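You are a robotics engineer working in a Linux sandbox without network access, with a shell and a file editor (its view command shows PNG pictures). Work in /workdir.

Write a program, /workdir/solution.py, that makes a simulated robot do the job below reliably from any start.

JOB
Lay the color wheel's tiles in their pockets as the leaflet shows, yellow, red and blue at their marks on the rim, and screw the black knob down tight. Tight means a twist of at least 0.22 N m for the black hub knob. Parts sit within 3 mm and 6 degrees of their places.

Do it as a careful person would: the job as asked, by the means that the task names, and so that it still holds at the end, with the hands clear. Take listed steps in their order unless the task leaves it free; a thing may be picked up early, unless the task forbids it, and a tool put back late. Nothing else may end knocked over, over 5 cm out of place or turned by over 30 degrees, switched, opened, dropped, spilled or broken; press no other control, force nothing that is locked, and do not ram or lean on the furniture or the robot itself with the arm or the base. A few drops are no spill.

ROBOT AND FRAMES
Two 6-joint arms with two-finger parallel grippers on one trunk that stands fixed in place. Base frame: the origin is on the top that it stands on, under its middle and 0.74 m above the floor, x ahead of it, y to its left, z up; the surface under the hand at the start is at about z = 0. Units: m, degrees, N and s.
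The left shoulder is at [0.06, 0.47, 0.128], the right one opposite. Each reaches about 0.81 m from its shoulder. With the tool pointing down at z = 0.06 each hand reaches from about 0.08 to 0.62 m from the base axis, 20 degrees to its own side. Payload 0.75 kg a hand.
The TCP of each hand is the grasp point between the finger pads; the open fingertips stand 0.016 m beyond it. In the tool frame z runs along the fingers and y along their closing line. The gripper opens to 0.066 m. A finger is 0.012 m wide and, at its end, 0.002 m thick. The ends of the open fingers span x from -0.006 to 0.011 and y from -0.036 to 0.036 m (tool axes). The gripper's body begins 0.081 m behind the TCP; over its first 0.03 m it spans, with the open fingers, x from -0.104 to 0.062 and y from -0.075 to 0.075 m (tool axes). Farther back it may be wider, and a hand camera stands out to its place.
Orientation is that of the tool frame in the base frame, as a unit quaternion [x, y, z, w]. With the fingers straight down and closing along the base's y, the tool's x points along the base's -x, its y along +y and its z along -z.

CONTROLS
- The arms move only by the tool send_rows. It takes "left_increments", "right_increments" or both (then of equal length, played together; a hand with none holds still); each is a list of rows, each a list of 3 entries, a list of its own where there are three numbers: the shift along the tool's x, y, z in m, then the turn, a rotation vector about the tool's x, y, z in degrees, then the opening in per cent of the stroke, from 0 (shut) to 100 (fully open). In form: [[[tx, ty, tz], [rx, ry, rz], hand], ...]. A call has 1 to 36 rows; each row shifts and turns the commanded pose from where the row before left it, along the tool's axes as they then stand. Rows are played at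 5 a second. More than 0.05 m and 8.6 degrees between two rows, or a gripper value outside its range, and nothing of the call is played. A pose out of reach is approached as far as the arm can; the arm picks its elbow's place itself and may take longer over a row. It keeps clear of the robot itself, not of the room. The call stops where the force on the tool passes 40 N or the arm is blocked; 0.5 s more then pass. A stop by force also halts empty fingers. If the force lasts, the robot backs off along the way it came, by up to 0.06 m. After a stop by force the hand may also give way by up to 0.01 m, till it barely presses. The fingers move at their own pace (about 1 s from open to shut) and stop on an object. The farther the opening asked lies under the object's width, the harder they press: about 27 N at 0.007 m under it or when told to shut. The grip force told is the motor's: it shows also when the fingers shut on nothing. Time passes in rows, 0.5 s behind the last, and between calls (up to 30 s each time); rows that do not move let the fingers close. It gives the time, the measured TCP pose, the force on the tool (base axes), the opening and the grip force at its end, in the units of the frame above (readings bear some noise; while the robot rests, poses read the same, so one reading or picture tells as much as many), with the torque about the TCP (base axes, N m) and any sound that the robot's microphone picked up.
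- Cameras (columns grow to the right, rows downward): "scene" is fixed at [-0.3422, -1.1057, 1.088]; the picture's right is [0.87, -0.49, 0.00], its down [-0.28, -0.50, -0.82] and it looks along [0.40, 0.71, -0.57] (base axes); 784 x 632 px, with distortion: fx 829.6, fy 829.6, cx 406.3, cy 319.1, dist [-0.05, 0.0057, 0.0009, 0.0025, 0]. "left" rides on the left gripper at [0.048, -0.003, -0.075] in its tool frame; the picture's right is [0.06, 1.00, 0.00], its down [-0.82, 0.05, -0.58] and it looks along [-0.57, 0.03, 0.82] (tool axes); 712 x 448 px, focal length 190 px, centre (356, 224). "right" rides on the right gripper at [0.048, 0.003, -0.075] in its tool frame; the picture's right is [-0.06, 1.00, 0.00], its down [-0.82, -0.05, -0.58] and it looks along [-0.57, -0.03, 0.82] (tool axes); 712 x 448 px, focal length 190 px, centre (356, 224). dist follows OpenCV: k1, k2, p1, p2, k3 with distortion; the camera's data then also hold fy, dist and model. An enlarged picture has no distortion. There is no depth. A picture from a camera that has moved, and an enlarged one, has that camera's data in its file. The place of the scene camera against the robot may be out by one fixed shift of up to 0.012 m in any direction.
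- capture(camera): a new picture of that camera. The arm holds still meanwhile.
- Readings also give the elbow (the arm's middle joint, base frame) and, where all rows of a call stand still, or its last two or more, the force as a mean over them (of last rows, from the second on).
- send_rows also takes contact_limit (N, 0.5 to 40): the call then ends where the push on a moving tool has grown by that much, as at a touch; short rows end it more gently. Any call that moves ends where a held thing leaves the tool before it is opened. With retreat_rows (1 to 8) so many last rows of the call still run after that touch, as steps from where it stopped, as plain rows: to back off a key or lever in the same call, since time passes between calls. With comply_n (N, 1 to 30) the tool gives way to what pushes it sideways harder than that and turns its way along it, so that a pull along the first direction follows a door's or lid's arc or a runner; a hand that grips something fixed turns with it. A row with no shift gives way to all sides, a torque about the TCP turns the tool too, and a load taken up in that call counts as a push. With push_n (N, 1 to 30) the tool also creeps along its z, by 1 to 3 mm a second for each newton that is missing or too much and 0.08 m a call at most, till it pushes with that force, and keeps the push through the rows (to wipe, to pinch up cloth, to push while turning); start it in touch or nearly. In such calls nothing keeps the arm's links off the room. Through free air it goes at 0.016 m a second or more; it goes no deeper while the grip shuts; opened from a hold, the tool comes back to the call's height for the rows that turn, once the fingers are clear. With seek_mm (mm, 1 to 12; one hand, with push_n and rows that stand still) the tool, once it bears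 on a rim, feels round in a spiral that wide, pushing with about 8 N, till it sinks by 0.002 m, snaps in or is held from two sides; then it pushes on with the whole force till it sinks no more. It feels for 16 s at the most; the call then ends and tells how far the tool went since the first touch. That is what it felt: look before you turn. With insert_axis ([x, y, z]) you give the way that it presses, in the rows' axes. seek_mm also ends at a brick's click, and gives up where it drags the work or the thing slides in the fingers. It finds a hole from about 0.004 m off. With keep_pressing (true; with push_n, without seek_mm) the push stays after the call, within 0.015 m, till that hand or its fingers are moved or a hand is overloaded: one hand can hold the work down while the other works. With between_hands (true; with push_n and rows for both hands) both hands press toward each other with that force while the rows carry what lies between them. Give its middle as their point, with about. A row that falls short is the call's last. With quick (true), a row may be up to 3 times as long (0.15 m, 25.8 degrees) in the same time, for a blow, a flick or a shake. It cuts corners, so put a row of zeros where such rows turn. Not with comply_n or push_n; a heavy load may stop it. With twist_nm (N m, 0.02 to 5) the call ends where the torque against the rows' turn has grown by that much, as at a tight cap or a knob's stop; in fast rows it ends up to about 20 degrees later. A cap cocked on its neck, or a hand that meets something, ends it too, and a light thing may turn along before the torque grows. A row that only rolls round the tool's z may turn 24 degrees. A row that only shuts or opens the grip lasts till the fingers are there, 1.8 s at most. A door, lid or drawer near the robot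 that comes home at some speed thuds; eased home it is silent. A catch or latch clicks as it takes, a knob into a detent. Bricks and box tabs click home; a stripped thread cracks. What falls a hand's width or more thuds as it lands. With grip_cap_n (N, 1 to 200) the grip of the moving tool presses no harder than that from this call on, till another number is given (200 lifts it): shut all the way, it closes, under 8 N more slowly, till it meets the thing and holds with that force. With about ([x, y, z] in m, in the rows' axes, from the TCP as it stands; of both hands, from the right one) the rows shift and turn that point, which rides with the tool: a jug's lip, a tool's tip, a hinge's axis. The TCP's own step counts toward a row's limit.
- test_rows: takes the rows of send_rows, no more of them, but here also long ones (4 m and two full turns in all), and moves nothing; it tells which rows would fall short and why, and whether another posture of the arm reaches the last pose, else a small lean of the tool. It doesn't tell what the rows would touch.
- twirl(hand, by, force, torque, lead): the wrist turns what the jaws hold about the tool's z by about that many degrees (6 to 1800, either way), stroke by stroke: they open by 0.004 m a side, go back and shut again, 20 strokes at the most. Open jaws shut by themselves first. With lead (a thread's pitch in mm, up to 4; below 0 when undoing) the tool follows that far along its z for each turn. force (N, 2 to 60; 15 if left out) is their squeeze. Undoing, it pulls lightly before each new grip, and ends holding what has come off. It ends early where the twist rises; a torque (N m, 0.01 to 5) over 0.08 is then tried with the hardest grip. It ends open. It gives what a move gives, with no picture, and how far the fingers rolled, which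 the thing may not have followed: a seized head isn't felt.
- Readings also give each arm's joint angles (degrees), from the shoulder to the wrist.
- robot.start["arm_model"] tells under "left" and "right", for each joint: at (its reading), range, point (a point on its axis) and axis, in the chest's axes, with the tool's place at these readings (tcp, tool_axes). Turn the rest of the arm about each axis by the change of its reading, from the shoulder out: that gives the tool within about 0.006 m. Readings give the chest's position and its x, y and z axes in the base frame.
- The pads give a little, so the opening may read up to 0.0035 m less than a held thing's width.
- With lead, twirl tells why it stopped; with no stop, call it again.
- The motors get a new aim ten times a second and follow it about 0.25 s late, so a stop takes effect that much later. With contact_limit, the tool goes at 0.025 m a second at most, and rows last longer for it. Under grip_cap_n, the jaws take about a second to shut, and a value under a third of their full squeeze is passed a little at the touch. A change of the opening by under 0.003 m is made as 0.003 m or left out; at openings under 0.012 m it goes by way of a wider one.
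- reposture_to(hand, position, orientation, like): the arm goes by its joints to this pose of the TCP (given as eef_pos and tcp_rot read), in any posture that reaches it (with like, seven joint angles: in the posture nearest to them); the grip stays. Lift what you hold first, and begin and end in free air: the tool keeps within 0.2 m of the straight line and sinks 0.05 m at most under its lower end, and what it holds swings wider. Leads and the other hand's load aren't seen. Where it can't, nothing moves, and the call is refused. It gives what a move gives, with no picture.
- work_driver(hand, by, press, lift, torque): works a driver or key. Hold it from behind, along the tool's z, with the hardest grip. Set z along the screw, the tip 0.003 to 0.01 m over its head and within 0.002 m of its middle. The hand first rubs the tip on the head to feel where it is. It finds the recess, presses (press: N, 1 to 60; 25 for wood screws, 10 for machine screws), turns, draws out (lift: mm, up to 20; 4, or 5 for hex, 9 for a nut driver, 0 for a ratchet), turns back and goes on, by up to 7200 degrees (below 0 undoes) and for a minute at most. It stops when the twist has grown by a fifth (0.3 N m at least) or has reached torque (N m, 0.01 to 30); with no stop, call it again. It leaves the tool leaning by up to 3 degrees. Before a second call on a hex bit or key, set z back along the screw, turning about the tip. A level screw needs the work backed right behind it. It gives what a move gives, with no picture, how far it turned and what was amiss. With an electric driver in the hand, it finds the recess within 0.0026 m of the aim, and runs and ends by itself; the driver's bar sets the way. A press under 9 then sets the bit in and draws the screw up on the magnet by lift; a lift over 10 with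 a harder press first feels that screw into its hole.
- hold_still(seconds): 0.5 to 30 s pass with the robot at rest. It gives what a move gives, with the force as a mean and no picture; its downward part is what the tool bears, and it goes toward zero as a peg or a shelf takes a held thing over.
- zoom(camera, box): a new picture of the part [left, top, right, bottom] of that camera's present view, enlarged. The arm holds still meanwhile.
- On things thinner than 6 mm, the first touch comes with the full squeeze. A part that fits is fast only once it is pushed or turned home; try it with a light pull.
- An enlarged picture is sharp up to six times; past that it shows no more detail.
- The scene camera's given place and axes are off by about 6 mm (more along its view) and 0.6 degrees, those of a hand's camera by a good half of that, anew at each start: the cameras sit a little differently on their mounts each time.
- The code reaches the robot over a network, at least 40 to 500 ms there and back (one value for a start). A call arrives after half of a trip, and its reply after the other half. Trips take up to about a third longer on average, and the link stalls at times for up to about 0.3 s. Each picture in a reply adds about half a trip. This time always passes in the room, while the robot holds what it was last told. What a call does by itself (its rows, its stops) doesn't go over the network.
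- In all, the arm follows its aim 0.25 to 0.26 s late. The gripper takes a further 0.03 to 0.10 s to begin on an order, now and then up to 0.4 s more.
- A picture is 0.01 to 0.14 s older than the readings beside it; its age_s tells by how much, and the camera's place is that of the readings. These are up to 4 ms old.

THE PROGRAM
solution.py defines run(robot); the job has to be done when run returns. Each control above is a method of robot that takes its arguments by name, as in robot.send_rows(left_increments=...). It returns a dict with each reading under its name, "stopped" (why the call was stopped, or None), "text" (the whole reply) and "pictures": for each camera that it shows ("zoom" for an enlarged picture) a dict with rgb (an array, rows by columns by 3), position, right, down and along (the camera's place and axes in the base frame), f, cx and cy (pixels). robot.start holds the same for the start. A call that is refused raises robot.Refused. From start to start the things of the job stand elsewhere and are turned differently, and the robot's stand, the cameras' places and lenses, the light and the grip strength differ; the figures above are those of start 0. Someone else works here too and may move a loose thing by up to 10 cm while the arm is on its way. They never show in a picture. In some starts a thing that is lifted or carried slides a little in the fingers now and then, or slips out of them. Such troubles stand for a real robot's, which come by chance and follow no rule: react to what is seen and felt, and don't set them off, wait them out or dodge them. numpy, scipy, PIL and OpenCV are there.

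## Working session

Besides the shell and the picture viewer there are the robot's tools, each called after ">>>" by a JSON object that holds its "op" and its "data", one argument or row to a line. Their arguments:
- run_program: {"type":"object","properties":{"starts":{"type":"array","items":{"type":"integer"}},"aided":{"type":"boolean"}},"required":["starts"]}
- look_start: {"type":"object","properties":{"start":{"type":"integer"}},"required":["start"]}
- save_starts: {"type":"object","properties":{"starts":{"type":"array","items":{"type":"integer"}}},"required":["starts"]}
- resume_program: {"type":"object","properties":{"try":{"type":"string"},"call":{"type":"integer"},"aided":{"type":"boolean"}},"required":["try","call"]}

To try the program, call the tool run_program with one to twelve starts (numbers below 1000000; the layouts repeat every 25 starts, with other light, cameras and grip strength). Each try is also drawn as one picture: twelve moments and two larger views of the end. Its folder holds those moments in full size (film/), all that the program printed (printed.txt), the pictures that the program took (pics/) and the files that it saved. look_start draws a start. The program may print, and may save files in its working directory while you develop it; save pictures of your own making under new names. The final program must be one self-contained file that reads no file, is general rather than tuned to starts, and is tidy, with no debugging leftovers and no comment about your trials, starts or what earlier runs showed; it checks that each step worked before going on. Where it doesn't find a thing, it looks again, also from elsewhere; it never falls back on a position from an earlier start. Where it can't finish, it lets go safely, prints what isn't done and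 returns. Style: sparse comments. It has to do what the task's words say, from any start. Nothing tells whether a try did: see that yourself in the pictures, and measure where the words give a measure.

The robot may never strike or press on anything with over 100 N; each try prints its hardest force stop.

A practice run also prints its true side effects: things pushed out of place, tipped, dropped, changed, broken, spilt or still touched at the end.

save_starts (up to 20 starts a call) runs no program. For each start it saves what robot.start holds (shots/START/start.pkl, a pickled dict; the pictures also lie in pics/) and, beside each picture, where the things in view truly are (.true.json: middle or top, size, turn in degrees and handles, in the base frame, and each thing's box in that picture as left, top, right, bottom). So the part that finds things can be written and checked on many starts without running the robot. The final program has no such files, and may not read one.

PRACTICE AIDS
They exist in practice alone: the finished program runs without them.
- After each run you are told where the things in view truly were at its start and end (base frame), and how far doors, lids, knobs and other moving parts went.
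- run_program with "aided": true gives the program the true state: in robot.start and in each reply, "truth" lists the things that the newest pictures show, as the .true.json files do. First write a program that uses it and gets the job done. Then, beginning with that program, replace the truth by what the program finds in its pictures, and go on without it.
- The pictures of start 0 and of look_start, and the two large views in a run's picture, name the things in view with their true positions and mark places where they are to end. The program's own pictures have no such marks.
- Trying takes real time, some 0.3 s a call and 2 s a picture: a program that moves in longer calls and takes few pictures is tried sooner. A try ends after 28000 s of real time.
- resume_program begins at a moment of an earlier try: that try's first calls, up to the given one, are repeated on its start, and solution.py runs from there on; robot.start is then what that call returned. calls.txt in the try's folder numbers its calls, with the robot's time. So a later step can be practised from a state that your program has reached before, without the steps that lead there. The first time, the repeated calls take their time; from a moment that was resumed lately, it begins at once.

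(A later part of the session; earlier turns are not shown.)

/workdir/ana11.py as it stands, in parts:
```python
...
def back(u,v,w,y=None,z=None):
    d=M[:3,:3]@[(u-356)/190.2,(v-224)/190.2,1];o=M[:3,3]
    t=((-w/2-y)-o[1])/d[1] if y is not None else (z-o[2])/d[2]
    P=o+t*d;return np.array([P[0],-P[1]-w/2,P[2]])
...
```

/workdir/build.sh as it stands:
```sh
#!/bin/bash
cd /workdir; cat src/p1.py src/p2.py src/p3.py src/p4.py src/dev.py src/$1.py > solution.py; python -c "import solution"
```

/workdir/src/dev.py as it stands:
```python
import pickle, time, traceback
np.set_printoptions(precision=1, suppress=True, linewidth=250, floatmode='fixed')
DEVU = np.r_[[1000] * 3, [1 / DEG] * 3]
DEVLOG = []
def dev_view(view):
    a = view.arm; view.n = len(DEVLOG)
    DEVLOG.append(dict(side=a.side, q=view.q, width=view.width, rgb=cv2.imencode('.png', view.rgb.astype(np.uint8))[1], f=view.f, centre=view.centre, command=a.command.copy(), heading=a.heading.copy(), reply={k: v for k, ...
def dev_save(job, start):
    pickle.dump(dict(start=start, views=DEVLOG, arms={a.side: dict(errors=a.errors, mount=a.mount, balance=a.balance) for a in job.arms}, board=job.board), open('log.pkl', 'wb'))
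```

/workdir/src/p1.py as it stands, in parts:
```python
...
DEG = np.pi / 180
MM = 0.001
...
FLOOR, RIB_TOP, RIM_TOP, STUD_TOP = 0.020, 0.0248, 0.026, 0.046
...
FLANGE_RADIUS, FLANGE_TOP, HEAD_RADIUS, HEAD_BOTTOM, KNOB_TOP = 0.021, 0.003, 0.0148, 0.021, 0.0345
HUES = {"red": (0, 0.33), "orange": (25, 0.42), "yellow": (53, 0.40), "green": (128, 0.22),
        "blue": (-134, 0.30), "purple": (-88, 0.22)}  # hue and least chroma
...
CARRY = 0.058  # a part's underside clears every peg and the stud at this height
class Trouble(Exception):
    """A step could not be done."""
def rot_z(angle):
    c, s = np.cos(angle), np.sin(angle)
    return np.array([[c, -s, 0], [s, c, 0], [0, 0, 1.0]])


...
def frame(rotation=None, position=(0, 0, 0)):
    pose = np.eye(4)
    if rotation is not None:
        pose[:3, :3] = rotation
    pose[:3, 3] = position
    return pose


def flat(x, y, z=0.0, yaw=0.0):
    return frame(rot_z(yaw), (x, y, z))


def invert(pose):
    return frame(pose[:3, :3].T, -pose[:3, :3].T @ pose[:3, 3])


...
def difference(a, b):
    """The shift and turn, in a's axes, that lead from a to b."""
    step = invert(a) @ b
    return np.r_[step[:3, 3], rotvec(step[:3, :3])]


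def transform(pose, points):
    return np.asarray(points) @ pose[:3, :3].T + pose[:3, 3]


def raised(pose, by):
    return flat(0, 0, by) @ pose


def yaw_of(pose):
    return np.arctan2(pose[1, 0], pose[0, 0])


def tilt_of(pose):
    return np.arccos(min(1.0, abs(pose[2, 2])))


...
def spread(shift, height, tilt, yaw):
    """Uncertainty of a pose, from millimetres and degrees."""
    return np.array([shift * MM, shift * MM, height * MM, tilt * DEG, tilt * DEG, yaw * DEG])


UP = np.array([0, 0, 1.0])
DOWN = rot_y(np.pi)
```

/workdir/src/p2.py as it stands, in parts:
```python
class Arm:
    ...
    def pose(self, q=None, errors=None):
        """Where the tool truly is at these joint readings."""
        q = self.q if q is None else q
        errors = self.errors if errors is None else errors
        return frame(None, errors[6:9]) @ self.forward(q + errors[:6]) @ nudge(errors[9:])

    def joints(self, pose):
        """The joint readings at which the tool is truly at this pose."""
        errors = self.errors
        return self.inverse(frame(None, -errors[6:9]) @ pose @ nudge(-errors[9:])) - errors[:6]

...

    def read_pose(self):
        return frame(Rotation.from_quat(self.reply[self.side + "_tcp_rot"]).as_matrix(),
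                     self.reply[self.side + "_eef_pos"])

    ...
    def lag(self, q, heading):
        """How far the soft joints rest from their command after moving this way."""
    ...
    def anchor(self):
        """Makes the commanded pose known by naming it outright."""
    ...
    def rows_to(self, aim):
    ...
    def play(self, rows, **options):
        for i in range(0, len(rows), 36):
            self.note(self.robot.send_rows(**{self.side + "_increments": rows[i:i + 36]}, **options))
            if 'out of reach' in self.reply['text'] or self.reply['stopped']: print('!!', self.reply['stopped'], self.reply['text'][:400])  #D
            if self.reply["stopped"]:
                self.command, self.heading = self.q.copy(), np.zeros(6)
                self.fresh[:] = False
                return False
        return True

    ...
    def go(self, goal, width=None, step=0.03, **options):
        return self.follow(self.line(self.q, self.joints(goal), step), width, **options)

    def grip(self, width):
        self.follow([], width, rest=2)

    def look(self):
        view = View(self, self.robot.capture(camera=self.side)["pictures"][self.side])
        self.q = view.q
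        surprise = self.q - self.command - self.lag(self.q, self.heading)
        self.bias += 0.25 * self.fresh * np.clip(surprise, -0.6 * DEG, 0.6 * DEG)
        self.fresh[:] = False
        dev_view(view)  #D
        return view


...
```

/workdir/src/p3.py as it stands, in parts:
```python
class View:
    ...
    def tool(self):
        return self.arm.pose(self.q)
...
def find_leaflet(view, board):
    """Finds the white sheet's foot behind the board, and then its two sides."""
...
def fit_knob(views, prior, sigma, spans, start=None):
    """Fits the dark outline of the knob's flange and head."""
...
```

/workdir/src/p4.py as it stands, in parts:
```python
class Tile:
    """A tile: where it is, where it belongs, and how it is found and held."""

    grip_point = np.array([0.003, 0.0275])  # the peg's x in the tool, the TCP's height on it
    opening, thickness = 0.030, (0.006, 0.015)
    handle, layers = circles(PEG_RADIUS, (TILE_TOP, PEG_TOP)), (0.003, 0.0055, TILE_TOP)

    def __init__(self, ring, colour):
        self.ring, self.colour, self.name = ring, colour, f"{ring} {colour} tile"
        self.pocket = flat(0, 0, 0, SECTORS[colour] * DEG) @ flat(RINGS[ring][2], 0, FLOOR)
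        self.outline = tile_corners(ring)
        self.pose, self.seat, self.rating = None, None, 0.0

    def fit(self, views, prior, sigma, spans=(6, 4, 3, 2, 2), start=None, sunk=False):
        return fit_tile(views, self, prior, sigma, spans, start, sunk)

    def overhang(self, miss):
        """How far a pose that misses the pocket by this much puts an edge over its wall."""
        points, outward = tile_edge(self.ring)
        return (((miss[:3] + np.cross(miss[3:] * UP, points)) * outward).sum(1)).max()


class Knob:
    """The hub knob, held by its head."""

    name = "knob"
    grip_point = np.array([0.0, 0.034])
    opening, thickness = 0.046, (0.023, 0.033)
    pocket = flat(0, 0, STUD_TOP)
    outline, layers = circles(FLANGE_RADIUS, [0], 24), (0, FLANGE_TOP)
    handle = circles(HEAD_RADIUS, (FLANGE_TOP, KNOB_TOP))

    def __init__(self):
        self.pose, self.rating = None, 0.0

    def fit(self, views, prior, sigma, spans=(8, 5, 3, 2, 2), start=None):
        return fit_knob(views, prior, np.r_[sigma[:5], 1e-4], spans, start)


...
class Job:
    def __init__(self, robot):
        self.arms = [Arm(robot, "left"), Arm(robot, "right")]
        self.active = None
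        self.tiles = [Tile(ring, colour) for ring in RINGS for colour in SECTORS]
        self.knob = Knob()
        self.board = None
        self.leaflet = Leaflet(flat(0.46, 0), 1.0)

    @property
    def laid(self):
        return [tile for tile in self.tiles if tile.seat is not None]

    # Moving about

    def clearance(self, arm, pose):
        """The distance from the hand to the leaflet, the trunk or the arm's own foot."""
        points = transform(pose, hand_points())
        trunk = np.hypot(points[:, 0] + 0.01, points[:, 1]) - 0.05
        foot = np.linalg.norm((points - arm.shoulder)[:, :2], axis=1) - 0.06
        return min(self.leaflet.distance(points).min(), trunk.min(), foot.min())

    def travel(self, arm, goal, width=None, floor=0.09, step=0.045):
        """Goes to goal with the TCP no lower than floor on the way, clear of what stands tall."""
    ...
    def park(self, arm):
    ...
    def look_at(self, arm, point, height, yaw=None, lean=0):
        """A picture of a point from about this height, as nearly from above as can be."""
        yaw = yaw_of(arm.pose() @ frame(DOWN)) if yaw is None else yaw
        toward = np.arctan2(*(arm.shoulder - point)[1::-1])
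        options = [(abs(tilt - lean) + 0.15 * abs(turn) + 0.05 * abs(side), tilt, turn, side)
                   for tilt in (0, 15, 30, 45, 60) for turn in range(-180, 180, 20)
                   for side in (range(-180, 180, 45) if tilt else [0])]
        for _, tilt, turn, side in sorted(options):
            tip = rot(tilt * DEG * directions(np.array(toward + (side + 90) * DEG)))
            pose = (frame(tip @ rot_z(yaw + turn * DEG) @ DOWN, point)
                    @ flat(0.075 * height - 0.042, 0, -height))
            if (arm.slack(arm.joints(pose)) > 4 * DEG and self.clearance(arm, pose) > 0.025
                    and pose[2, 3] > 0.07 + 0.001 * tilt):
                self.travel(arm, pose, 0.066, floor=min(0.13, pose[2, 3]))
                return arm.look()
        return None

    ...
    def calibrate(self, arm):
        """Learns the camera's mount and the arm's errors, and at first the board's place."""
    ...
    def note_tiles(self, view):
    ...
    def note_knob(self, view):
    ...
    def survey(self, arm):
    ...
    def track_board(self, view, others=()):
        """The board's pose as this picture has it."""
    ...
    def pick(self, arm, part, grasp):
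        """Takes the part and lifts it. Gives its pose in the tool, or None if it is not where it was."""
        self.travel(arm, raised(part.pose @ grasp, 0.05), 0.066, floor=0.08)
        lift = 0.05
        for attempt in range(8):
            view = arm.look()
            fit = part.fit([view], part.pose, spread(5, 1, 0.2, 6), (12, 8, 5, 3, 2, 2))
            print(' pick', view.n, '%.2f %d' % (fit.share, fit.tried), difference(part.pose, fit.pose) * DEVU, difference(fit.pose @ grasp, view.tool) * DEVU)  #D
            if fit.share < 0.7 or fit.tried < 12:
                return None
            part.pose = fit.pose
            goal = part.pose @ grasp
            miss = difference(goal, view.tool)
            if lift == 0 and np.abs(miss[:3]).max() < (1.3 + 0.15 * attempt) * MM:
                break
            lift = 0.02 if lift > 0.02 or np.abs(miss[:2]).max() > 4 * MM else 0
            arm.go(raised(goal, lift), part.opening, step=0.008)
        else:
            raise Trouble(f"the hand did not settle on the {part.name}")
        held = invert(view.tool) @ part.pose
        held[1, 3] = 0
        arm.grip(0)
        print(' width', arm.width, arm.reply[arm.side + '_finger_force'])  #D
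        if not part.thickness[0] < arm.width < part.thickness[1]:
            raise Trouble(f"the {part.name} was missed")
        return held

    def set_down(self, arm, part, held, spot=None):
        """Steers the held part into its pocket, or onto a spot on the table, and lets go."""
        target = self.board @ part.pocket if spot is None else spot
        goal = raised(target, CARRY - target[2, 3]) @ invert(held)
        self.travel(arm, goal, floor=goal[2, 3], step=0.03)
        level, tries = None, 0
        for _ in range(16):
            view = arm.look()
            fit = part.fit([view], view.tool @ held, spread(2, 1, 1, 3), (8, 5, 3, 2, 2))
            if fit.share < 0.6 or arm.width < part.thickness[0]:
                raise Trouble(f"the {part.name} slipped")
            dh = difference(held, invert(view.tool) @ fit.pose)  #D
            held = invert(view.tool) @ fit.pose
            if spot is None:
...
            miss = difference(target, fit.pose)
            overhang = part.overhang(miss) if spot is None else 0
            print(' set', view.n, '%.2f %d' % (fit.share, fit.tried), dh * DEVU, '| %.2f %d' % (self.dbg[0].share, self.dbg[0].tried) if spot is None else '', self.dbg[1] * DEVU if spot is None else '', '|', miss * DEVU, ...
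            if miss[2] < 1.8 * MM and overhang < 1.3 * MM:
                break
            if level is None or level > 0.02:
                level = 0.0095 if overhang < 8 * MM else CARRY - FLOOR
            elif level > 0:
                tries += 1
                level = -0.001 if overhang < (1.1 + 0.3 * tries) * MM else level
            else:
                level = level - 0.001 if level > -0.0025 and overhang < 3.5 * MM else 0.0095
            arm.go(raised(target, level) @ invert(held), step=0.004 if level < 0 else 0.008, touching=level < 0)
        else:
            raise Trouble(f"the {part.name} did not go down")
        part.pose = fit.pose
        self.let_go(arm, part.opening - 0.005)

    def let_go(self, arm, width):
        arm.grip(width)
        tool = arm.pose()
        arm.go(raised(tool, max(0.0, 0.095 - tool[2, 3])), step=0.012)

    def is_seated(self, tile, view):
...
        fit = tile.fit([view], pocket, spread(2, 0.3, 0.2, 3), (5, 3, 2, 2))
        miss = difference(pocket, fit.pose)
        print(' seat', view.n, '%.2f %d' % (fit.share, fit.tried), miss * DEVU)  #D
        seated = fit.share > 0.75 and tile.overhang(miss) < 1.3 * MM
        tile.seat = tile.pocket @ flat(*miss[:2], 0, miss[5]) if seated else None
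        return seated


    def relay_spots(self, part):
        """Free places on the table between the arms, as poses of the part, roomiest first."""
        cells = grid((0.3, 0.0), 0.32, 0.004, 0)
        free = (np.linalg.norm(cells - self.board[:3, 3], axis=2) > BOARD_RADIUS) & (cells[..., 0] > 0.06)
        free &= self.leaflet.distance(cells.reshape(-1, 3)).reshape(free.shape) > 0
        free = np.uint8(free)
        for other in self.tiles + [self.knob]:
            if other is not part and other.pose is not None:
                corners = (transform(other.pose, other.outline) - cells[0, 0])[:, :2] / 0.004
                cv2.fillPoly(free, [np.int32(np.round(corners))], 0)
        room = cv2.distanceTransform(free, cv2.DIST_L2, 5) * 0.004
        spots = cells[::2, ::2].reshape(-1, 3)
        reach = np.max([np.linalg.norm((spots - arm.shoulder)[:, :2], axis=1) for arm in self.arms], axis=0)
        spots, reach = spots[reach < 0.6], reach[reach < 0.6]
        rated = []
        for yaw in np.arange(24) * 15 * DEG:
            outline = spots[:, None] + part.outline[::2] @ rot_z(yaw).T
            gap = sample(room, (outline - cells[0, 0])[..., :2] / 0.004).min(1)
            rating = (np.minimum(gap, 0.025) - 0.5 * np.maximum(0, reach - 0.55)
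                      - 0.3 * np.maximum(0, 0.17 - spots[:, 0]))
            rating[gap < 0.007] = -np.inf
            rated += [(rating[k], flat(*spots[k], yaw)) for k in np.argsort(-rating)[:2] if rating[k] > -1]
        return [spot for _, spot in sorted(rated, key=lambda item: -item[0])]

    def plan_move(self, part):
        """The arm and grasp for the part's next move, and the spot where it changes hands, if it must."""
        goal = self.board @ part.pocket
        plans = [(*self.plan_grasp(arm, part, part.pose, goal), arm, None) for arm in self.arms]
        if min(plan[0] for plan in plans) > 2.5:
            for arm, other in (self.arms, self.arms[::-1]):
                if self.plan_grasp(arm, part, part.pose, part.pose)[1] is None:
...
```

```bash
cd /workdir && python - <<'E'
s=open('src/p2.py').read()
s=s.replace('''    def look(self):
''','''    def relax(self, goal):
        """Commands the goal with no allowance for friction, so that the joints do not creep off it."""
        self.heading = np.zeros(6)
        q = np.r_[self.joints(goal)[:5], self.q[5]]
        self.play(self.rows_to(q - self.lag(q, self.heading)))

    def roll(self, angle, step, **options):
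        """Turns the wrist alone, by at most step a row."""
        count = 1 + int(abs(angle) / step)
        self.command = self.command + [0, 0, 0, 0, 0, angle]
        rows = [[[0, 0, 0], [0, 0, angle / count / DEG], self.opening]] * count
        return self.play(rows + [[[0, 0, 0], [0, 0, 0], self.opening]], **options)

    def look(self):
''')
s=s.replace('''    def read_pose(self):''','''    @property
    def twist(self):
        """The torque against a clockwise turn of the tool, the wrist's friction included."""
        return -self.read_pose()[:3, 2] @ self.reply[self.side + "_ft_torque"]

    def read_pose(self):''')
s=s.replace("""print('!!', self.reply['stopped'], self.reply['text'][:400])  #D""","""print('!!', self.reply['stopped'], self.reply['time_s'], self.reply[self.side + '_force'], self.width)  #D
            for key in self.reply:  #D
                if key not in self.robot.start and 'mean force' not in key: print('##', self.reply['time_s'], key, self.reply[key])  #D""")
open('src/p2.py','w').write(s)

s=open('src/p4.py').read()
s=s.replace('''    opening, thickness = 0.030, (0.006, 0.015)
''','''    opening, thickness = 0.030, (0.006, 0.015)
    hover, home = 0.0095, 0.0018  # over the pocket: where it is aimed, and where it counts as in
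''')
s=s.replace('''    pocket = flat(0, 0, STUD_TOP)
''','''    hover, home = 0.014, 0.003
    pocket = flat(0, 0, THREAD_TOP)
''')
s=s.replace('''    def fit(self, views, prior, sigma, spans=(8, 5, 3, 2, 2), start=None):
        return fit_knob(views, prior, np.r_[sigma[:5], 1e-4], spans, start)
''','''    def fit(self, views, prior, sigma, spans=(8, 5, 3, 2, 2), start=None, sunk=False):
        return fit_knob(views, prior, np.r_[sigma[:5], 1e-4], spans, start)

    def overhang(self, miss):
        return np.hypot(miss[0], miss[1])
''')
s=s.replace('''                self.travel(arm, pose, 0.066, floor=min(0.13, pose[2, 3]))''','''                self.travel(arm, pose, 0.066 if arm.opening else None, floor=min(0.13, pose[2, 3]))''')
a=s.index('    def set_down(');b=s.index('    def let_go(')
s=s[:a]+'''    def set_down(self, arm, part, held, spot=None):
        """Steers the held part into its pocket, or onto a spot on the table, and lets go."""
        target = self.board @ part.pocket if spot is None else spot
        carry = CARRY - target[2, 3]
        goal = raised(target, carry) @ invert(held)
        self.travel(arm, goal, floor=goal[2, 3], step=0.03)
        level, tries = carry, 0
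        for _ in range(16):
            view = arm.look()
            felt = view.tool @ held
            if level < 0:
                fit = part.fit([view], felt, spread(1.5, 1, 2, 3), (5, 3, 2, 2), sunk=spot is None)
            else:
                fit = part.fit([view], felt, spread(2, 1, 1.5, 3), (8, 5, 3, 2, 2))
            if fit.share < 0.6 or arm.width < part.thickness[0]:
                print(' lost', view.n, '%.2f %d' % (fit.share, fit.tried), arm.width)  #D
                part.pose = felt
                raise Trouble(f"the {part.name} slipped")
            part.pose = fit.pose
            if spot is None:
                target = self.track_board(view, [(part, fit.pose)]) @ part.pocket
            miss = difference(target, fit.pose)
            overhang = part.overhang(miss) if spot is None else 0
            height = difference(target, felt)[2]
            print(' set', view.n, '%.2f %d' % (fit.share, fit.tried), difference(felt, fit.pose) * DEVU, '| %.2f %d' % (self.dbg[0].share, self.dbg[0].tried) if spot is None else '', (self.dbg[1] * DEVU)[[0, 1, 2, 5]] if spot is None else '', '|', miss * DEVU, '%.1f h %.1f' % (overhang / MM, height / MM))  #D
            if level < 0 and (height + miss[2]) / 2 < part.home and overhang < 1.6 * MM:
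                break
            held = invert(view.tool) @ fit.pose
            if level > part.hover:
                level = part.hover if overhang < 8 * MM else carry
            elif level > 0:
                tries += 1
                level = -0.001 if overhang < (1.1 + 0.3 * tries) * MM else level
            else:
                level = level - 0.001 if level > -0.0025 and overhang < 3.5 * MM else part.hover
            arm.go(raised(target, level) @ invert(held), step=0.004 if level < 0 else 0.008, touching=level < 0)
        else:
            raise Trouble(f"the {part.name} did not go down")

'''+s[b:]
a=s.index('    def is_seated(');b=s.index('    def relay_spots(')
s=s[:a]+'''    def is_seated(self, tile, view):
        pocket = self.track_board(view, [(tile, self.board @ tile.pocket)]) @ tile.pocket
        fit = tile.fit([view], pocket, spread(2, 0.3, 0.2, 3), (5, 3, 2, 2), sunk=True)
        miss = difference(pocket, fit.pose)
        print(' seat', view.n, '%.2f %d' % (fit.share, fit.tried), miss * DEVU, '%.1f' % (tile.overhang(miss) / MM))  #D
        seated = fit.share > 0.75 and tile.overhang(miss) < 1.5 * MM
        tile.seat = tile.pocket @ flat(*miss[:2], 0, miss[5]) if seated else None
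        return seated

    def search(self, part):
        """Looks for a part where it was last, then farther and farther around."""
        last, part.pose, part.rating = part.pose, None, 0.0
        if last is not None:
            point = last[:3, 3] * [1, 1, 0]
            arm = min(self.arms, key=lambda arm: np.linalg.norm(point - arm.shoulder) - 0.2 * (arm is self.active))
            for height, turn in ((0.17, 0), (0.25, 180)):
                view = self.look_at(arm, point, height, yaw_of(arm.pose() @ frame(DOWN)) + turn * DEG)
                print(' search', view and view.n)  #D
                if view:
                    self.note_tiles(view)
                    self.note_knob(view)
                if part.pose is not None:
                    return
        for arm in self.arms:
            self.survey(arm)
            if part.pose is not None:
                return
        raise Trouble(f"the {part.name} was not found")

    def bring(self, part):
        """Brings a part to its place on the board. Gives the arm that did it."""
        lost = part.pose is None
        for _ in range(8):
            if lost:
                self.search(part)
            arm, grasp, spot = self.plan_move(part)
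            try:
                self.set_down(arm, part, self.pick(arm, part, grasp), spot)
                self.let_go(arm, part.opening - 0.005)
                if spot is None and (part is self.knob or self.is_seated(part, arm.look())):
                    return arm
                lost = spot is None
            except Trouble as trouble:
                print(f"Trying again: {trouble}")
                arm.look()  #D
                self.let_go(arm, part.opening)
                lost = True
        raise Trouble(f"the {part.name} could not be put in its place")

    def grip_knob(self, arm):
        """Takes the knob on its stud with the wrist wound back. Gives the knob's height."""
        if arm.opening == 0:
            arm.grip(0.042)
        arm.roll(-STROKE - arm.q[5], 20 * DEG)
        for attempt in range(6):
            view = arm.look()
            board = self.track_board(view, [(self.knob, self.knob.pose)])
            height = self.knob.pose[2, 3]
            fit = max((self.knob.fit([view], raised(board, z), spread(1, 3, 2, 0), (5, 3, 2, 2))
                       for z in (height, height - 0.003)), key=lambda fit: fit.agreed)
            if fit.share < 0.55:
                raise Trouble("the knob is not on its stud")
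            height = np.clip(difference(board, fit.pose)[2], KNOB_HOME, THREAD_TOP + 0.003)
            self.knob.pose = raised(self.board, height)
            facing = np.arctan2(*(board[:3, 3] - arm.shoulder)[1::-1])
            goal = frame(rot_z(facing + STROKE) @ DOWN, transform(board, (height + Knob.grip_point[1]) * UP))
            miss = difference(goal, view.tool)
            print(' knob', view.n, '%.2f %d' % (fit.share, fit.tried), difference(board, fit.pose) * DEVU, '| %.2f' % self.dbg[0].share, (self.dbg[1] * DEVU)[[0, 1, 5]], miss * DEVU)  #D
            if np.abs(miss[:3] / [1, 1, 2]).max() < (1.5 + 0.3 * attempt) * MM and tilt_of(view.tool) < 3 * DEG:
                break
            arm.go(goal, 0.042, step=0.008)
        arm.relax(raised(goal, -0.002))
        arm.grip(0)
        if not Knob.thickness[0] < arm.width < Knob.thickness[1]:
            raise Trouble("the knob was missed")
        return height

    def screw_down(self, arm):
        for _ in range(20):
            height = self.grip_knob(arm)
            if arm.roll(STROKE - arm.q[5], 5 * DEG, twist_nm=0.15):
                print(' stroke', arm.twist, arm.reply[arm.side + '_force'])  #D
                continue
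            for _ in range(15):
                arm.roll(DEG, 2 * DEG)
                print(' tighten %.2f %.1f %.1f' % (arm.twist, arm.q[5] / DEG, arm.command[5] / DEG), arm.width)  #D
                if arm.twist > FINAL_TWIST:
                    self.let_go(arm, 0.042)
                    return height < KNOB_HOME + 0.003
        return False

'''+s[b:]
s=s.replace('''            if fit.share < 0.7 or fit.tried < 12:
                return None
''','''            if fit.share < 0.7 or fit.tried < 12:
                raise Trouble(f"the {part.name} is not where it was")
''')
s=s.replace('''Takes the part and lifts it. Gives its pose in the tool, or None if it is not where it was.''','''Takes hold of the part. Gives its pose in the tool.''')
open('src/p4.py','w').write(s)
s=open('src/p1.py').read()
s=s.replace('''HUES = {''','''THREAD_TOP, KNOB_HOME = 0.0373, 0.0285  # the knob's underside when set on, and when screwed down
STROKE = 150 * DEG  # the wrist rolls from -STROKE to STROKE
FINAL_TWIST = 0.8
HUES = {''')
open('src/p1.py','w').write(s)
E
cat > src/x1.py <<'E'
def run(robot):
    job = Job(robot); L, R = job.arms
    try:
        for a in job.arms: a.anchor()
        job.park(R)
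        views = job.calibrate(L)
        view = job.look_at(L, job.board[:3, 3] + [0.15, 0, 0], 0.3, 0.0, 15)
        job.leaflet = find_leaflet(view, job.board) or job.leaflet
        for v in (views[0], view): job.note_tiles(v); job.note_knob(v)
        job.survey(L)
        for v in job.calibrate(R)[:1]: job.note_tiles(v); job.note_knob(v)
        job.survey(R)
        print('missing', [t.name for t in job.tiles + [job.knob] if t.pose is None])
        for t in job.tiles:
            try: job.bring(t)
            except Trouble as e: print('GAVE UP', e)
        arm = job.bring(job.knob)
        print('TIGHT', job.screw_down(arm))
        v = arm.look(); job.track_board(v, [(job.knob, job.knob.pose)]); print('board', job.dbg[1] * DEVU)
        job.look_at(arm, job.board[:3, 3], .18)
        job.park(arm)
    except Exception: traceback.print_exc(file=__import__('sys').stdout)
    dev_save(job, robot.start)
    print('\n' * 3 + '.' * 2400)
E
./build.sh x1
```

```text
(no output)
```

>>> {"op": "run_program", "data": {
  "starts": [3,7,10,13]
}}

```text
start 3: the program ran to its end; ended at 1970 s after 1235 calls; force stops 0; side effects: none; picture: runs/015_start3/film.png
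truly, at the start (base frame, m): round wheel board middle [0.356, 0.148, 0.023], turned -94.0 degrees; light yellow tile middle [0.227, 0.515, 0.012], turned 100.0 degrees; light orange tile middle [0.175, -0.012, 0.012], turned -97.0 degrees; light red tile middle [0.089, -0.088, 0.012], turned 86.0 degrees; light purple tile middle [0.286, 0.335, 0.012], turned 98.0 degrees; light blue tile middle [0.286, -0.089, 0.012], turned -101.0 degrees; light green tile middle [0.261, 0.442, 0.012], turned -137.0 degrees; bright yellow tile middle [0.413, 0.354, 0.012], turned -108.0 degrees; bright orange tile middle [0.479, -0.067, 0.012], turned -89.0 degrees; bright red tile middle [0.342, 0.352, 0.012], turned -90.0 degrees; bright purple tile middle [0.361, -0.058, 0.012], turned -80.0 degrees; bright blue tile middle [0.484, 0.352, 0.012], turned -100.0 degrees; bright green tile middle [0.419, -0.058, 0.012], turned -90.0 degrees; dark yellow tile middle [0.439, -0.203, 0.012], turned -94.0 degrees; dark orange tile middle [0.36, 0.481, 0.012], turned -87.0 degrees; dark red tile middle [0.599, 0.425, 0.012], turned 20.0 degrees
truly, at the end (base frame, m): round wheel board middle [0.356, 0.148, 0.023], turned -93.0 degrees; light yellow tile middle [0.227, 0.515, 0.012], turned 100.0 degrees; light orange tile middle [0.175, -0.012, 0.012], turned -97.0 degrees; light red tile middle [0.338, 0.122, 0.032], turned 147.0 degrees; light purple tile middle [0.286, 0.335, 0.012], turned 98.0 degrees; light blue tile middle [0.341, 0.177, 0.032], turned 27.0 degrees; light green tile middle [0.261, 0.442, 0.012], turned -137.0 degrees; bright yellow tile middle [0.422, 0.144, 0.032], turned -94.0 degrees; bright orange tile middle [0.385, 0.089, 0.032], turned -153.0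 degrees; bright red tile middle [0.32, 0.093, 0.032], turned 147.0 degrees; bright purple tile middle [0.29, 0.152, 0.032], turned 87.0 degrees; bright blue tile middle [0.327, 0.207, 0.032], turned 26.0 degrees; bright green tile middle [0.393, 0.203, 0.032], turned -34.0 degrees; dark yellow tile middle [0.455, 0.142, 0.032], turned -94.0 degrees; dark orange tile middle [0.401, 0.06, 0.032], turned -153.0 degrees; dark red tile middle [0.302, 0.066, 0.032], turned 146.0 degrees
ame} could not be put in its place")
<run_path>.Trouble: the knob could not be put in its place



......................................................................................................................................................................................................................................................................................................................................................................................................................................................................................................................................................................................................................................................................................................................................................................................................................................................................................................................................................................................................................................................................................................................................................................................................................................................................................................................................................................................................................................................................................................................................................................................................................................................................................................................................................................................................................................................................................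..........................................................................................................................................................................................................................................................................................................................................................................................................................................................................................................................................................................................................

start 7: the program ran to its end; ended at 1439 s after 887 calls; force stops 0; side effects: none; picture: runs/015_start7/film.png
truly, at the start (base frame, m): round wheel board middle [0.38, 0.145, 0.023], turned -90.0 degrees; light yellow tile middle [0.185, 0.399, 0.012], turned -72.0 degrees; light orange tile middle [0.262, -0.059, 0.012], turned -113.0 degrees; light red tile middle [0.206, -0.212, 0.012], turned 2.0 degrees; light purple tile middle [0.257, 0.369, 0.012], turned -89.0 degrees; light blue tile middle [0.263, -0.136, 0.012], turned -62.0 degrees; light green tile middle [0.27, 0.483, 0.012], turned 178.0 degrees; bright yellow tile middle [0.45, 0.348, 0.012], turned -77.0 degrees; bright orange tile middle [0.523, -0.128, 0.012], turned -57.0 degrees; bright red tile middle [0.363, 0.352, 0.012], turned -98.0 degrees; bright purple tile middle [0.329, -0.074, 0.012], turned -89.0 degrees; bright blue tile middle [0.517, 0.363, 0.012], turned -88.0 degrees; bright green tile middle [0.441, -0.052, 0.012], turned -101.0 degrees; dark yellow tile middle [0.422, -0.18, 0.012], turned -90.0 degrees; dark orange tile middle [0.349, 0.488, 0.012], turned -90.0 degrees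; dark red tile middle [0.547, 0.483, 0.012], turned -177.0 degrees
truly, at the end (base frame, m): round wheel board middle [0.38, 0.145, 0.023], turned -90.0 degrees; light yellow tile middle [0.413, 0.144, 0.032], turned -90.0 degrees; light orange tile middle [0.397, 0.115, 0.035], turned -151.0 degrees; light red tile middle [0.365, 0.113, 0.035], turned 153.0 degrees; light purple tile middle [0.348, 0.144, 0.032], turned 90.0 degrees; light blue tile middle [0.365, 0.172, 0.032], turned 30.0 degrees; light green tile middle [0.27, 0.483, 0.012], turned 178.0 degrees; bright yellow tile middle [0.446, 0.145, 0.032], turned -90.0 degrees; bright orange tile middle [0.414, 0.087, 0.032], turned -150.0 degrees; bright red tile middle [0.348, 0.087, 0.032], turned 150.0 degrees; bright purple tile middle [0.314, 0.144, 0.032], turned 90.0 degrees; bright blue tile middle [0.347, 0.202, 0.032], turned 30.0 degrees; bright green tile middle [0.413, 0.202, 0.032], turned -30.0 degrees; dark yellow tile middle [0.479, 0.144, 0.032], turned -90.0 degrees; dark orange tile middle [0.429, 0.059, 0.032], turned -150.0 degrees; dark red tile middle [0.331, 0.059, 0.032], turned 150.0 degrees

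    raise Trouble(f"the {part.name} was not found")
<run_path>.Trouble: the knob was not found



..............................................................................................................................................................................................................................................................................................................................................................................................................................................................................................................................................................................................................................................................................................................................................................................................................................................................................................................................................................................................................................................................................................................................................................................................................................................................................................................................................................................................................................................................................................................................................................................................................................................................................................................................................................................................................................................................................................................................................................................................................................................................................................................................................................................................................................................................................................................................................................................................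..................................................................................................

start 10: the program ran to its end; ended at 1948 s after 1433 calls; force stops 0; side effects: none; picture: runs/015_start10/film.png
truly, at the start (base frame, m): round wheel board middle [0.38, 0.145, 0.023], turned -90.0 degrees; light yellow tile middle [0.342, 0.524, 0.012], turned -15.0 degrees; light orange tile middle [0.199, 0.008, 0.012], turned 3.0 degrees; light red tile middle [0.128, -0.091, 0.012], turned -176.0 degrees; light purple tile middle [0.189, 0.344, 0.012], turned 180.0 degrees; light blue tile middle [0.201, -0.148, 0.012], turned -85.0 degrees; light green tile middle [0.195, 0.461, 0.012], turned -45.0 degrees; bright yellow tile middle [0.431, 0.347, 0.012], turned -106.0 degrees; bright orange tile middle [0.493, -0.053, 0.012], turned -88.0 degrees; bright red tile middle [0.329, 0.379, 0.012], turned 19.0 degrees; bright purple tile middle [0.323, -0.051, 0.012], turned -101.0 degrees; bright blue tile middle [0.501, 0.347, 0.012], turned -98.0 degrees; bright green tile middle [0.393, -0.052, 0.012], turned -99.0 degrees; dark yellow tile middle [0.422, -0.18, 0.012], turned -90.0 degrees; dark orange tile middle [0.318, 0.463, 0.012], turned 0.0 degrees; dark red tile middle [0.492, 0.482, 0.012], turned -86.0 degrees
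truly, at the end (base frame, m): round wheel board middle [0.378, 0.195, 0.023], turned -99.0 degrees; light yellow tile middle [0.409, 0.19, 0.032], turned -99.0 degrees; light orange tile middle [0.388, 0.165, 0.031], turned -159.0 degrees; light red tile middle [0.354, 0.169, 0.035], turned 139.0 degrees; light purple tile middle [0.346, 0.201, 0.031], turned 81.0 degrees; light blue tile middle [0.367, 0.226, 0.032], turned 21.0 degrees; light green tile middle [0.398, 0.22, 0.031], turned -39.0 degrees; bright yellow tile middle [0.442, 0.185, 0.032], turned -99.0 degrees; bright orange tile middle [0.401, 0.134, 0.032], turned -159.0 degrees; bright red tile middle [0.335, 0.143, 0.034], turned 141.0 degrees; bright purple tile middle [0.313, 0.206, 0.032], turned 81.0 degrees; bright blue tile middle [0.355, 0.257, 0.032], turned 21.0 degrees; bright green tile middle [0.393, -0.052, 0.012], turned -99.0 degrees; dark yellow tile middle [0.474, 0.18, 0.032], turned -100.0 degrees; dark orange tile middle [0.412, 0.104, 0.032], turned -159.0 degrees; dark red tile middle [0.315, 0.119, 0.032], turned 141.0 degrees
]
## 1948.3 left joints allow a turn about the tool's z of [180.0, -170.0]
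## 1948.3 heard thud



........................................................................................................................................................................................................................................................................................................................................................................................................................................................................................................................................................................................................................................................................................................................................................................................................................................................................................................................................................................................................................................................................................................................................................................................................................................................................................................................................................................................................................................................................................................................................................................................................................................................................................................................................................................................................................................................................................................................................................................................................................................................................................................................................................................................................................................................................................................................................................................................................................................................................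........................

start 13: the program ran to its end; ended at 1850 s after 1241 calls; force stops 8, the hardest at 74 N; side effects: none; picture: runs/015_start13/film.png
truly, at the start (base frame, m): round wheel board middle [0.36, 0.156, 0.023], turned -90.0 degrees; light yellow tile middle [0.224, 0.487, 0.012], turned 73.0 degrees; light orange tile middle [0.226, -0.043, 0.012], turned -118.0 degrees; light red tile middle [0.174, -0.238, 0.012], turned -107.0 degrees; light purple tile middle [0.186, 0.277, 0.012], turned -98.0 degrees; light blue tile middle [0.245, -0.129, 0.012], turned -13.0 degrees; light green tile middle [0.221, 0.354, 0.012], turned -111.0 degrees; bright yellow tile middle [0.42, 0.376, 0.012], turned -101.0 degrees; bright orange tile middle [0.502, -0.086, 0.012], turned -79.0 degrees; bright red tile middle [0.331, 0.368, 0.012], turned -80.0 degrees; bright purple tile middle [0.33, -0.045, 0.012], turned -104.0 degrees; bright blue tile middle [0.505, 0.351, 0.012], turned -85.0 degrees; bright green tile middle [0.423, -0.046, 0.012], turned -85.0 degrees; dark yellow tile middle [0.428, -0.193, 0.012], turned -79.0 degrees; dark orange tile middle [0.333, 0.486, 0.012], turned -96.0 degrees; dark red tile middle [0.617, 0.457, 0.012], turned 113.0 degrees
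truly, at the end (base frame, m): round wheel board middle [0.36, 0.156, 0.023], turned -90.0 degrees; light orange tile middle [0.226, -0.043, 0.012], turned -118.0 degrees; light red tile middle [0.344, 0.128, 0.032], turned 151.0 degrees; light purple tile middle [0.186, 0.277, 0.012], turned -98.0 degrees; light blue tile middle [0.245, -0.129, 0.012], turned -13.0 degrees; light green tile middle [0.194, 0.361, 0.012], turned -111.0 degrees; bright yellow tile middle [0.426, 0.156, 0.032], turned -90.0 degrees; bright orange tile middle [0.393, 0.099, 0.035], turned -148.0 degrees; bright red tile middle [0.327, 0.099, 0.032], turned 150.0 degrees; bright purple tile middle [0.294, 0.155, 0.032], turned 90.0 degrees; bright blue tile middle [0.327, 0.213, 0.032], turned 31.0 degrees; bright green tile middle [0.393, 0.213, 0.032], turned -30.0 degrees; dark yellow tile middle [0.459, 0.156, 0.032], turned -90.0 degrees; dark orange tile middle [0.409, 0.07, 0.032], turned -150.0 degrees; dark red tile middle [0.311, 0.07, 0.032], turned 150.0 degrees; dark purple tile middle [0.575, -0.202, 0.012], turned 39.0 degrees
imit at 53 N (the readings are from after the stop); the commanded pose is now the measured one



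................................................................................................................................................................................................................................................................................................................................................................................................................................................................................................................................................................................................................................................................................................................................................................................................................................................................................................................................................................................................................................................................................................................................................................................................................................................................................................................................................................................................................................................................................................................................................................................................................................................................................................................................................................................................................................................................................................................................................................................................................................................................................................................................................................................................................................................................................................................................................................................................................................................................................................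
```

```bash
cd /workdir; for s in 3 7 10 13; do echo == $s; grep -v '^cal\|^\.\.\.\|^$\|^ pick\|^ set \|^ width\|^knob?\|^ search\|joints allow\|^ seat\|^ lost\|^ knob\|^ stroke\|^ tighten' runs/015_start$s/printed.txt | sed -e 's/Trying again: the//' -e 's/ tile//' -e 's/\[.*//' | cut -c1-70 | uniq -c | awk '{$1=($1>1?$1"x":"");printf "%s;",$0}' | cut -c1-2600; echo; done
```

```text
== 3
 leaflet; missing; dark blue right 2.0 turn 0 tilt 0; dark blue left 0.0 turn 0 tilt 0; dark red left 1.3 turn 0 tilt 12; hand did not settle on the dark red; dark red left 1.3 turn 0 tilt 12; hand did not settle on the dark red; dark red left 1.3 turn 0 tilt 12; GAVE UP the dark red was not found; dark yellow right 2.0 turn 0 tilt 0; dark yellow left 0.0 turn 0 tilt 0; dark green left 0.0 turn 0 tilt 0; dark purple right 2.2 turn 15 tilt 0; dark purple left 0.0 turn 0 tilt 0; dark orange left 0.0 turn 0 tilt 0; dark orange did not go down; GAVE UP the dark orange was not found; bright blue left 1.5 turn -75 tilt 0; bright red left 0.0 turn 0 tilt 0; bright yellow left 0.0 turn 0 tilt 0; bright green right 2.0 turn 0 tilt 0; bright green left 0.0 turn 0 tilt 0; bright purple left 2.2 turn 90 tilt 12; bright orange right 3.2 turn 0 tilt 12; hand did not settle on the bright orange; bright orange right 3.2 turn 0 tilt 12; bright orange left 0.0 turn 0 tilt 0; light blue left 1.7 turn -45 tilt 12; light red left 2.6 turn 135 tilt 0; light yellow left 0.8 turn -75 tilt 0; !! None 1010.6; ## 1010.6 left hand out of reach, approached as far as the arm can row; hand did not settle on the light yellow; light yellow left 0.8 turn -75 tilt 0; !! None 1037.0; ## 1037.0 left hand out of reach, approached as far as the arm can row; hand did not settle on the light yellow; light yellow left 0.8 turn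 -75 tilt 0; !! None 1064.5; ## 1064.5 left hand out of reach, approached as far as the arm can row; hand did not settle on the light yellow; light yellow left 0.8 turn -75 tilt 0; !! None 1094.0; ## 1094.0 left hand out of reach, approached as far as the arm can row; hand did not settle on the light yellow; light yellow left 0.8 turn -75 tilt 0; !! None 1129.2; ## 1129.2 left hand out of reach, approached as far as the arm can row; hand did not settle on the light yellow; light yellow left 0.8 turn -75 tilt 0; hand did not settle on the light yellow; light yellow left 0.8 turn -75 tilt 0; !! stopped in row 13 (left hand): the arm was blocked (arm near the ro; ## 1206.0 stops so far 1; ## 1206.0 stopped in row 13 (left hand) the arm was blocked (arm near; !! None 1207.7; ## 1207.7 left hand out of reach, approached as far as the arm can row; ## 1207.7 stops so far 1; ## 1211.5 stops so far 1; ## 1215.4 stops so far 1; ## 1219.2 stops so far 1; !! None 1222.6; ## 1222.6 left hand out of reach, approached as far as the arm can row; ## 1222.6 stops so far 1; ## 1226.8 stops so far 1; ## 1231.3 stops so far 1; hand did not settle on the light yellow; ## 1233.2 stops so far 1; #

== 7
 leaflet; missing; dark blue right 2.0 turn 0 tilt 0; dark blue left 0.0 turn 0 tilt 0; dark red left 0.0 turn 0 tilt 0; dark red did not go down; GAVE UP the dark red was not found; dark yellow right 2.0 turn 0 tilt 0; dark yellow left 0.0 turn 0 tilt 0; dark green left 0.0 turn 0 tilt 0; dark purple right 3.5 turn -30 tilt 12; dark purple left 0.0 turn 0 tilt 0; dark orange left 0.0 turn 0 tilt 0; dark orange did not go down; GAVE UP the dark orange was not found; bright blue left 1.7 turn 150 tilt 0; bright red left 0.0 turn 0 tilt 0; bright yellow left 0.0 turn 0 tilt 0; bright green right 2.3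 turn 0 tilt 0; bright green left 0.0 turn 0 tilt 0; bright purple left 2.3 turn -75 tilt 12; bright orange right 3.2 turn 0 tilt 12; bright orange left 0.0 turn 0 tilt 0; bright orange did not go down; GAVE UP the bright orange was not found; light blue right 2.0 turn 0 tilt 0; light blue left 0.0 turn 0 tilt 0; light blue did not go down; GAVE UP the light blue was not found; light red right 2.0 turn 0 tilt 0; light red left 0.0 turn 0 tilt 0; light red did not go down; GAVE UP the light red was not found; light yellow left 0.5 turn -45 tilt 0; GAVE UP the light green was not found; light purple left 0.0 turn 0 tilt 0; light purple did not go down; GAVE UP the light purple was not found; light orange left 0.6 turn 0 tilt 0; light orange did not go down; light orange right 2.0 turn 0 tilt 0; light orange is not where it was; light orange right 2.0 turn 0 tilt 0; light orange is not where it was; GAVE UP the light orange was not found; knob left 0.0 turn 0 tilt 0; knob slipped; Traceback (most recent call last):; File "solution.py", line 1305, in run; arm = job.bring(job.knob); File "solution.py", line 1181, in bring; self.search(part); ~~~~~~~~~~~^^^^^^; File "solution.py", line 1174, in search; raise Trouble(f"the {part.name} was not found"); <run_path>.Trouble: the knob was not found;

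== 10
 leaflet; missing; dark blue right 2.0 turn 0 tilt 0; dark blue left 0.0 turn 0 tilt 0; dark red left 0.0 turn 0 tilt 0; dark yellow right 2.5 turn 0 tilt 0; dark yellow left 0.5 turn -45 tilt 0; dark yellow did not go down; GAVE UP the dark yellow was not found; dark green left 0.0 turn 0 tilt 0; dark purple right 2.1 turn 0 tilt 0; dark purple left 0.0 turn 0 tilt 0; dark orange left 0.0 turn 0 tilt 0; dark orange did not go down; GAVE UP the dark orange was not found; bright blue left 1.7 turn -150 tilt 0; bright blue did not go down; GAVE UP the bright blue was not found; bright red left 0.0 turn 0 tilt 0; bright yellow left 0.0 turn 0 tilt 0; bright green left 2.4 turn 0 tilt 24; hand did not settle on the bright green; bright green left 2.4 turn 0 tilt 24; hand did not settle on the bright green; bright green left 2.4 turn 0 tilt 24; hand did not settle on the bright green; bright green left 2.4 turn 0 tilt 24; hand did not settle on the bright green; bright green left 2.4 turn 0 tilt 24; hand did not settle on the bright green; bright green left 2.4 turn 0 tilt 24; hand did not settle on the bright green; bright green left 2.4 turn 0 tilt 24; hand did not settle on the bright green; bright green left 2.4 turn 0 tilt 24; hand did not settle on the bright green; GAVE UP the bright green could not be put in its place; bright purple left 1.2 turn 0 tilt 12; bright orange right 4.0 turn 30 tilt 12; hand did not settle on the bright orange; bright orange right 4.0 turn 30 tilt 12; bright orange left 0.0 turn 0 tilt 0; light blue right 2.0 turn 0 tilt 0; light blue did not go down; light blue left 0.0 turn 0 tilt 0; light blue did not go down; GAVE UP the light blue was not found; light red left 0.6 turn 15 tilt 0; tight route -0.008667679824291626 0.025; light red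 did not go down; GAVE UP the light red was not found; light yellow left 0.0 turn 0 tilt 0; light green left 1.7 turn -45 tilt 12; light purple left 0.0 turn 0 tilt 0; light purple did not go down; GAVE UP the light purple was not found; light orange left 0.1 turn 0 tilt 0; light orange did not go down; GAVE UP the light orange was not found; knob left 0.0 turn 0 tilt 0; !! stopped in row 15 (left hand): the torque grew by the amount asked;; ## 1604.3 stopped in row 15 (left hand) the torque grew by the amount; !! stopped in row 3 (left hand): the torque grew by the amount asked;; ## 1627.3 stopped in row 3 (left hand) the torque grew by the amount a; !! stopped in row 3 (left hand): the torque grew by the amount asked;; ## 1657.4 stopped in row 3 (left hand) the torque grew by the amount a; !!

== 13
 leaflet; missing; dark blue right 2.0 turn 0 tilt 0; dark blue left 0.0 turn 0 tilt 0; dark blue is not where it was; dark blue left 0.0 turn 0 tilt 0; dark red left 0.8 turn -75 tilt 0; GAVE UP the dark red was not found; dark yellow right 2.0 turn 0 tilt 0; dark yellow left 0.0 turn 0 tilt 0; dark yellow is not where it was; dark yellow left 0.0 turn 0 tilt 0; dark yellow is not where it was; dark yellow left 0.0 turn 0 tilt 0; dark yellow is not where it was; dark yellow left 0.0 turn 0 tilt 0; dark yellow is not where it was; dark yellow left 0.0 turn 0 tilt 0; dark green left 0.0 turn 0 tilt 0; dark purple right 3.1 turn 0 tilt 0; hand did not settle on the dark purple; dark purple right 3.1 turn 60 tilt 24; hand did not settle on the dark purple; dark purple right 3.1 turn 60 tilt 24; hand did not settle on the dark purple; dark purple right 3.1 turn 60 tilt 24; hand did not settle on the dark purple; dark purple right 3.1 turn 60 tilt 24; hand did not settle on the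 dark purple; dark purple right 3.1 turn 60 tilt 24; hand did not settle on the dark purple; dark purple right 3.1 turn 60 tilt 24; hand did not settle on the dark purple; dark purple right 3.1 turn 60 tilt 24; hand did not settle on the dark purple; GAVE UP the dark purple could not be put in its place; dark orange left 0.0 turn 0 tilt 0; bright blue left 1.5 turn 75 tilt 0; bright red left 0.0 turn 0 tilt 0; bright red did not go down; GAVE UP the bright red was not found; bright yellow left 0.0 turn 0 tilt 0; bright green right 2.0 turn 0 tilt 0; bright green left 0.0 turn 0 tilt 0; bright purple left 1.2 turn 0 tilt 12; bright purple did not go down; GAVE UP the bright purple was not found; bright orange right 3.2 turn 0 tilt 12; bright orange left 0.0 turn 0 tilt 0; bright orange did not go down; GAVE UP the bright orange was not found; light blue left 2.4 turn 0 tilt 24; hand did not settle on the light blue; light blue left 2.4 turn 0 tilt 24; hand did not settle on the light blue; light blue left 2.4 turn 0 tilt 24; hand did not settle on the light blue; light blue left 2.4 turn 0 tilt 24; hand did not settle on the light blue; light blue left 2.4 turn 0 tilt 24; hand did not settle on the light blue; light blue left 2.4 turn 0 tilt 24; hand did not settle on the light blue; light blue left 2.4 turn 0 tilt 24; hand did not settle on the light blue; light blue left 2.4 turn 0 tilt 24; hand did not settle on the light blue; GAVE UP the light blue could not be put in its place; light red right 2.0 turn 0 tilt 0; light red slipped; light red left 0.0 turn 0 tilt 0; light yellow left
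```

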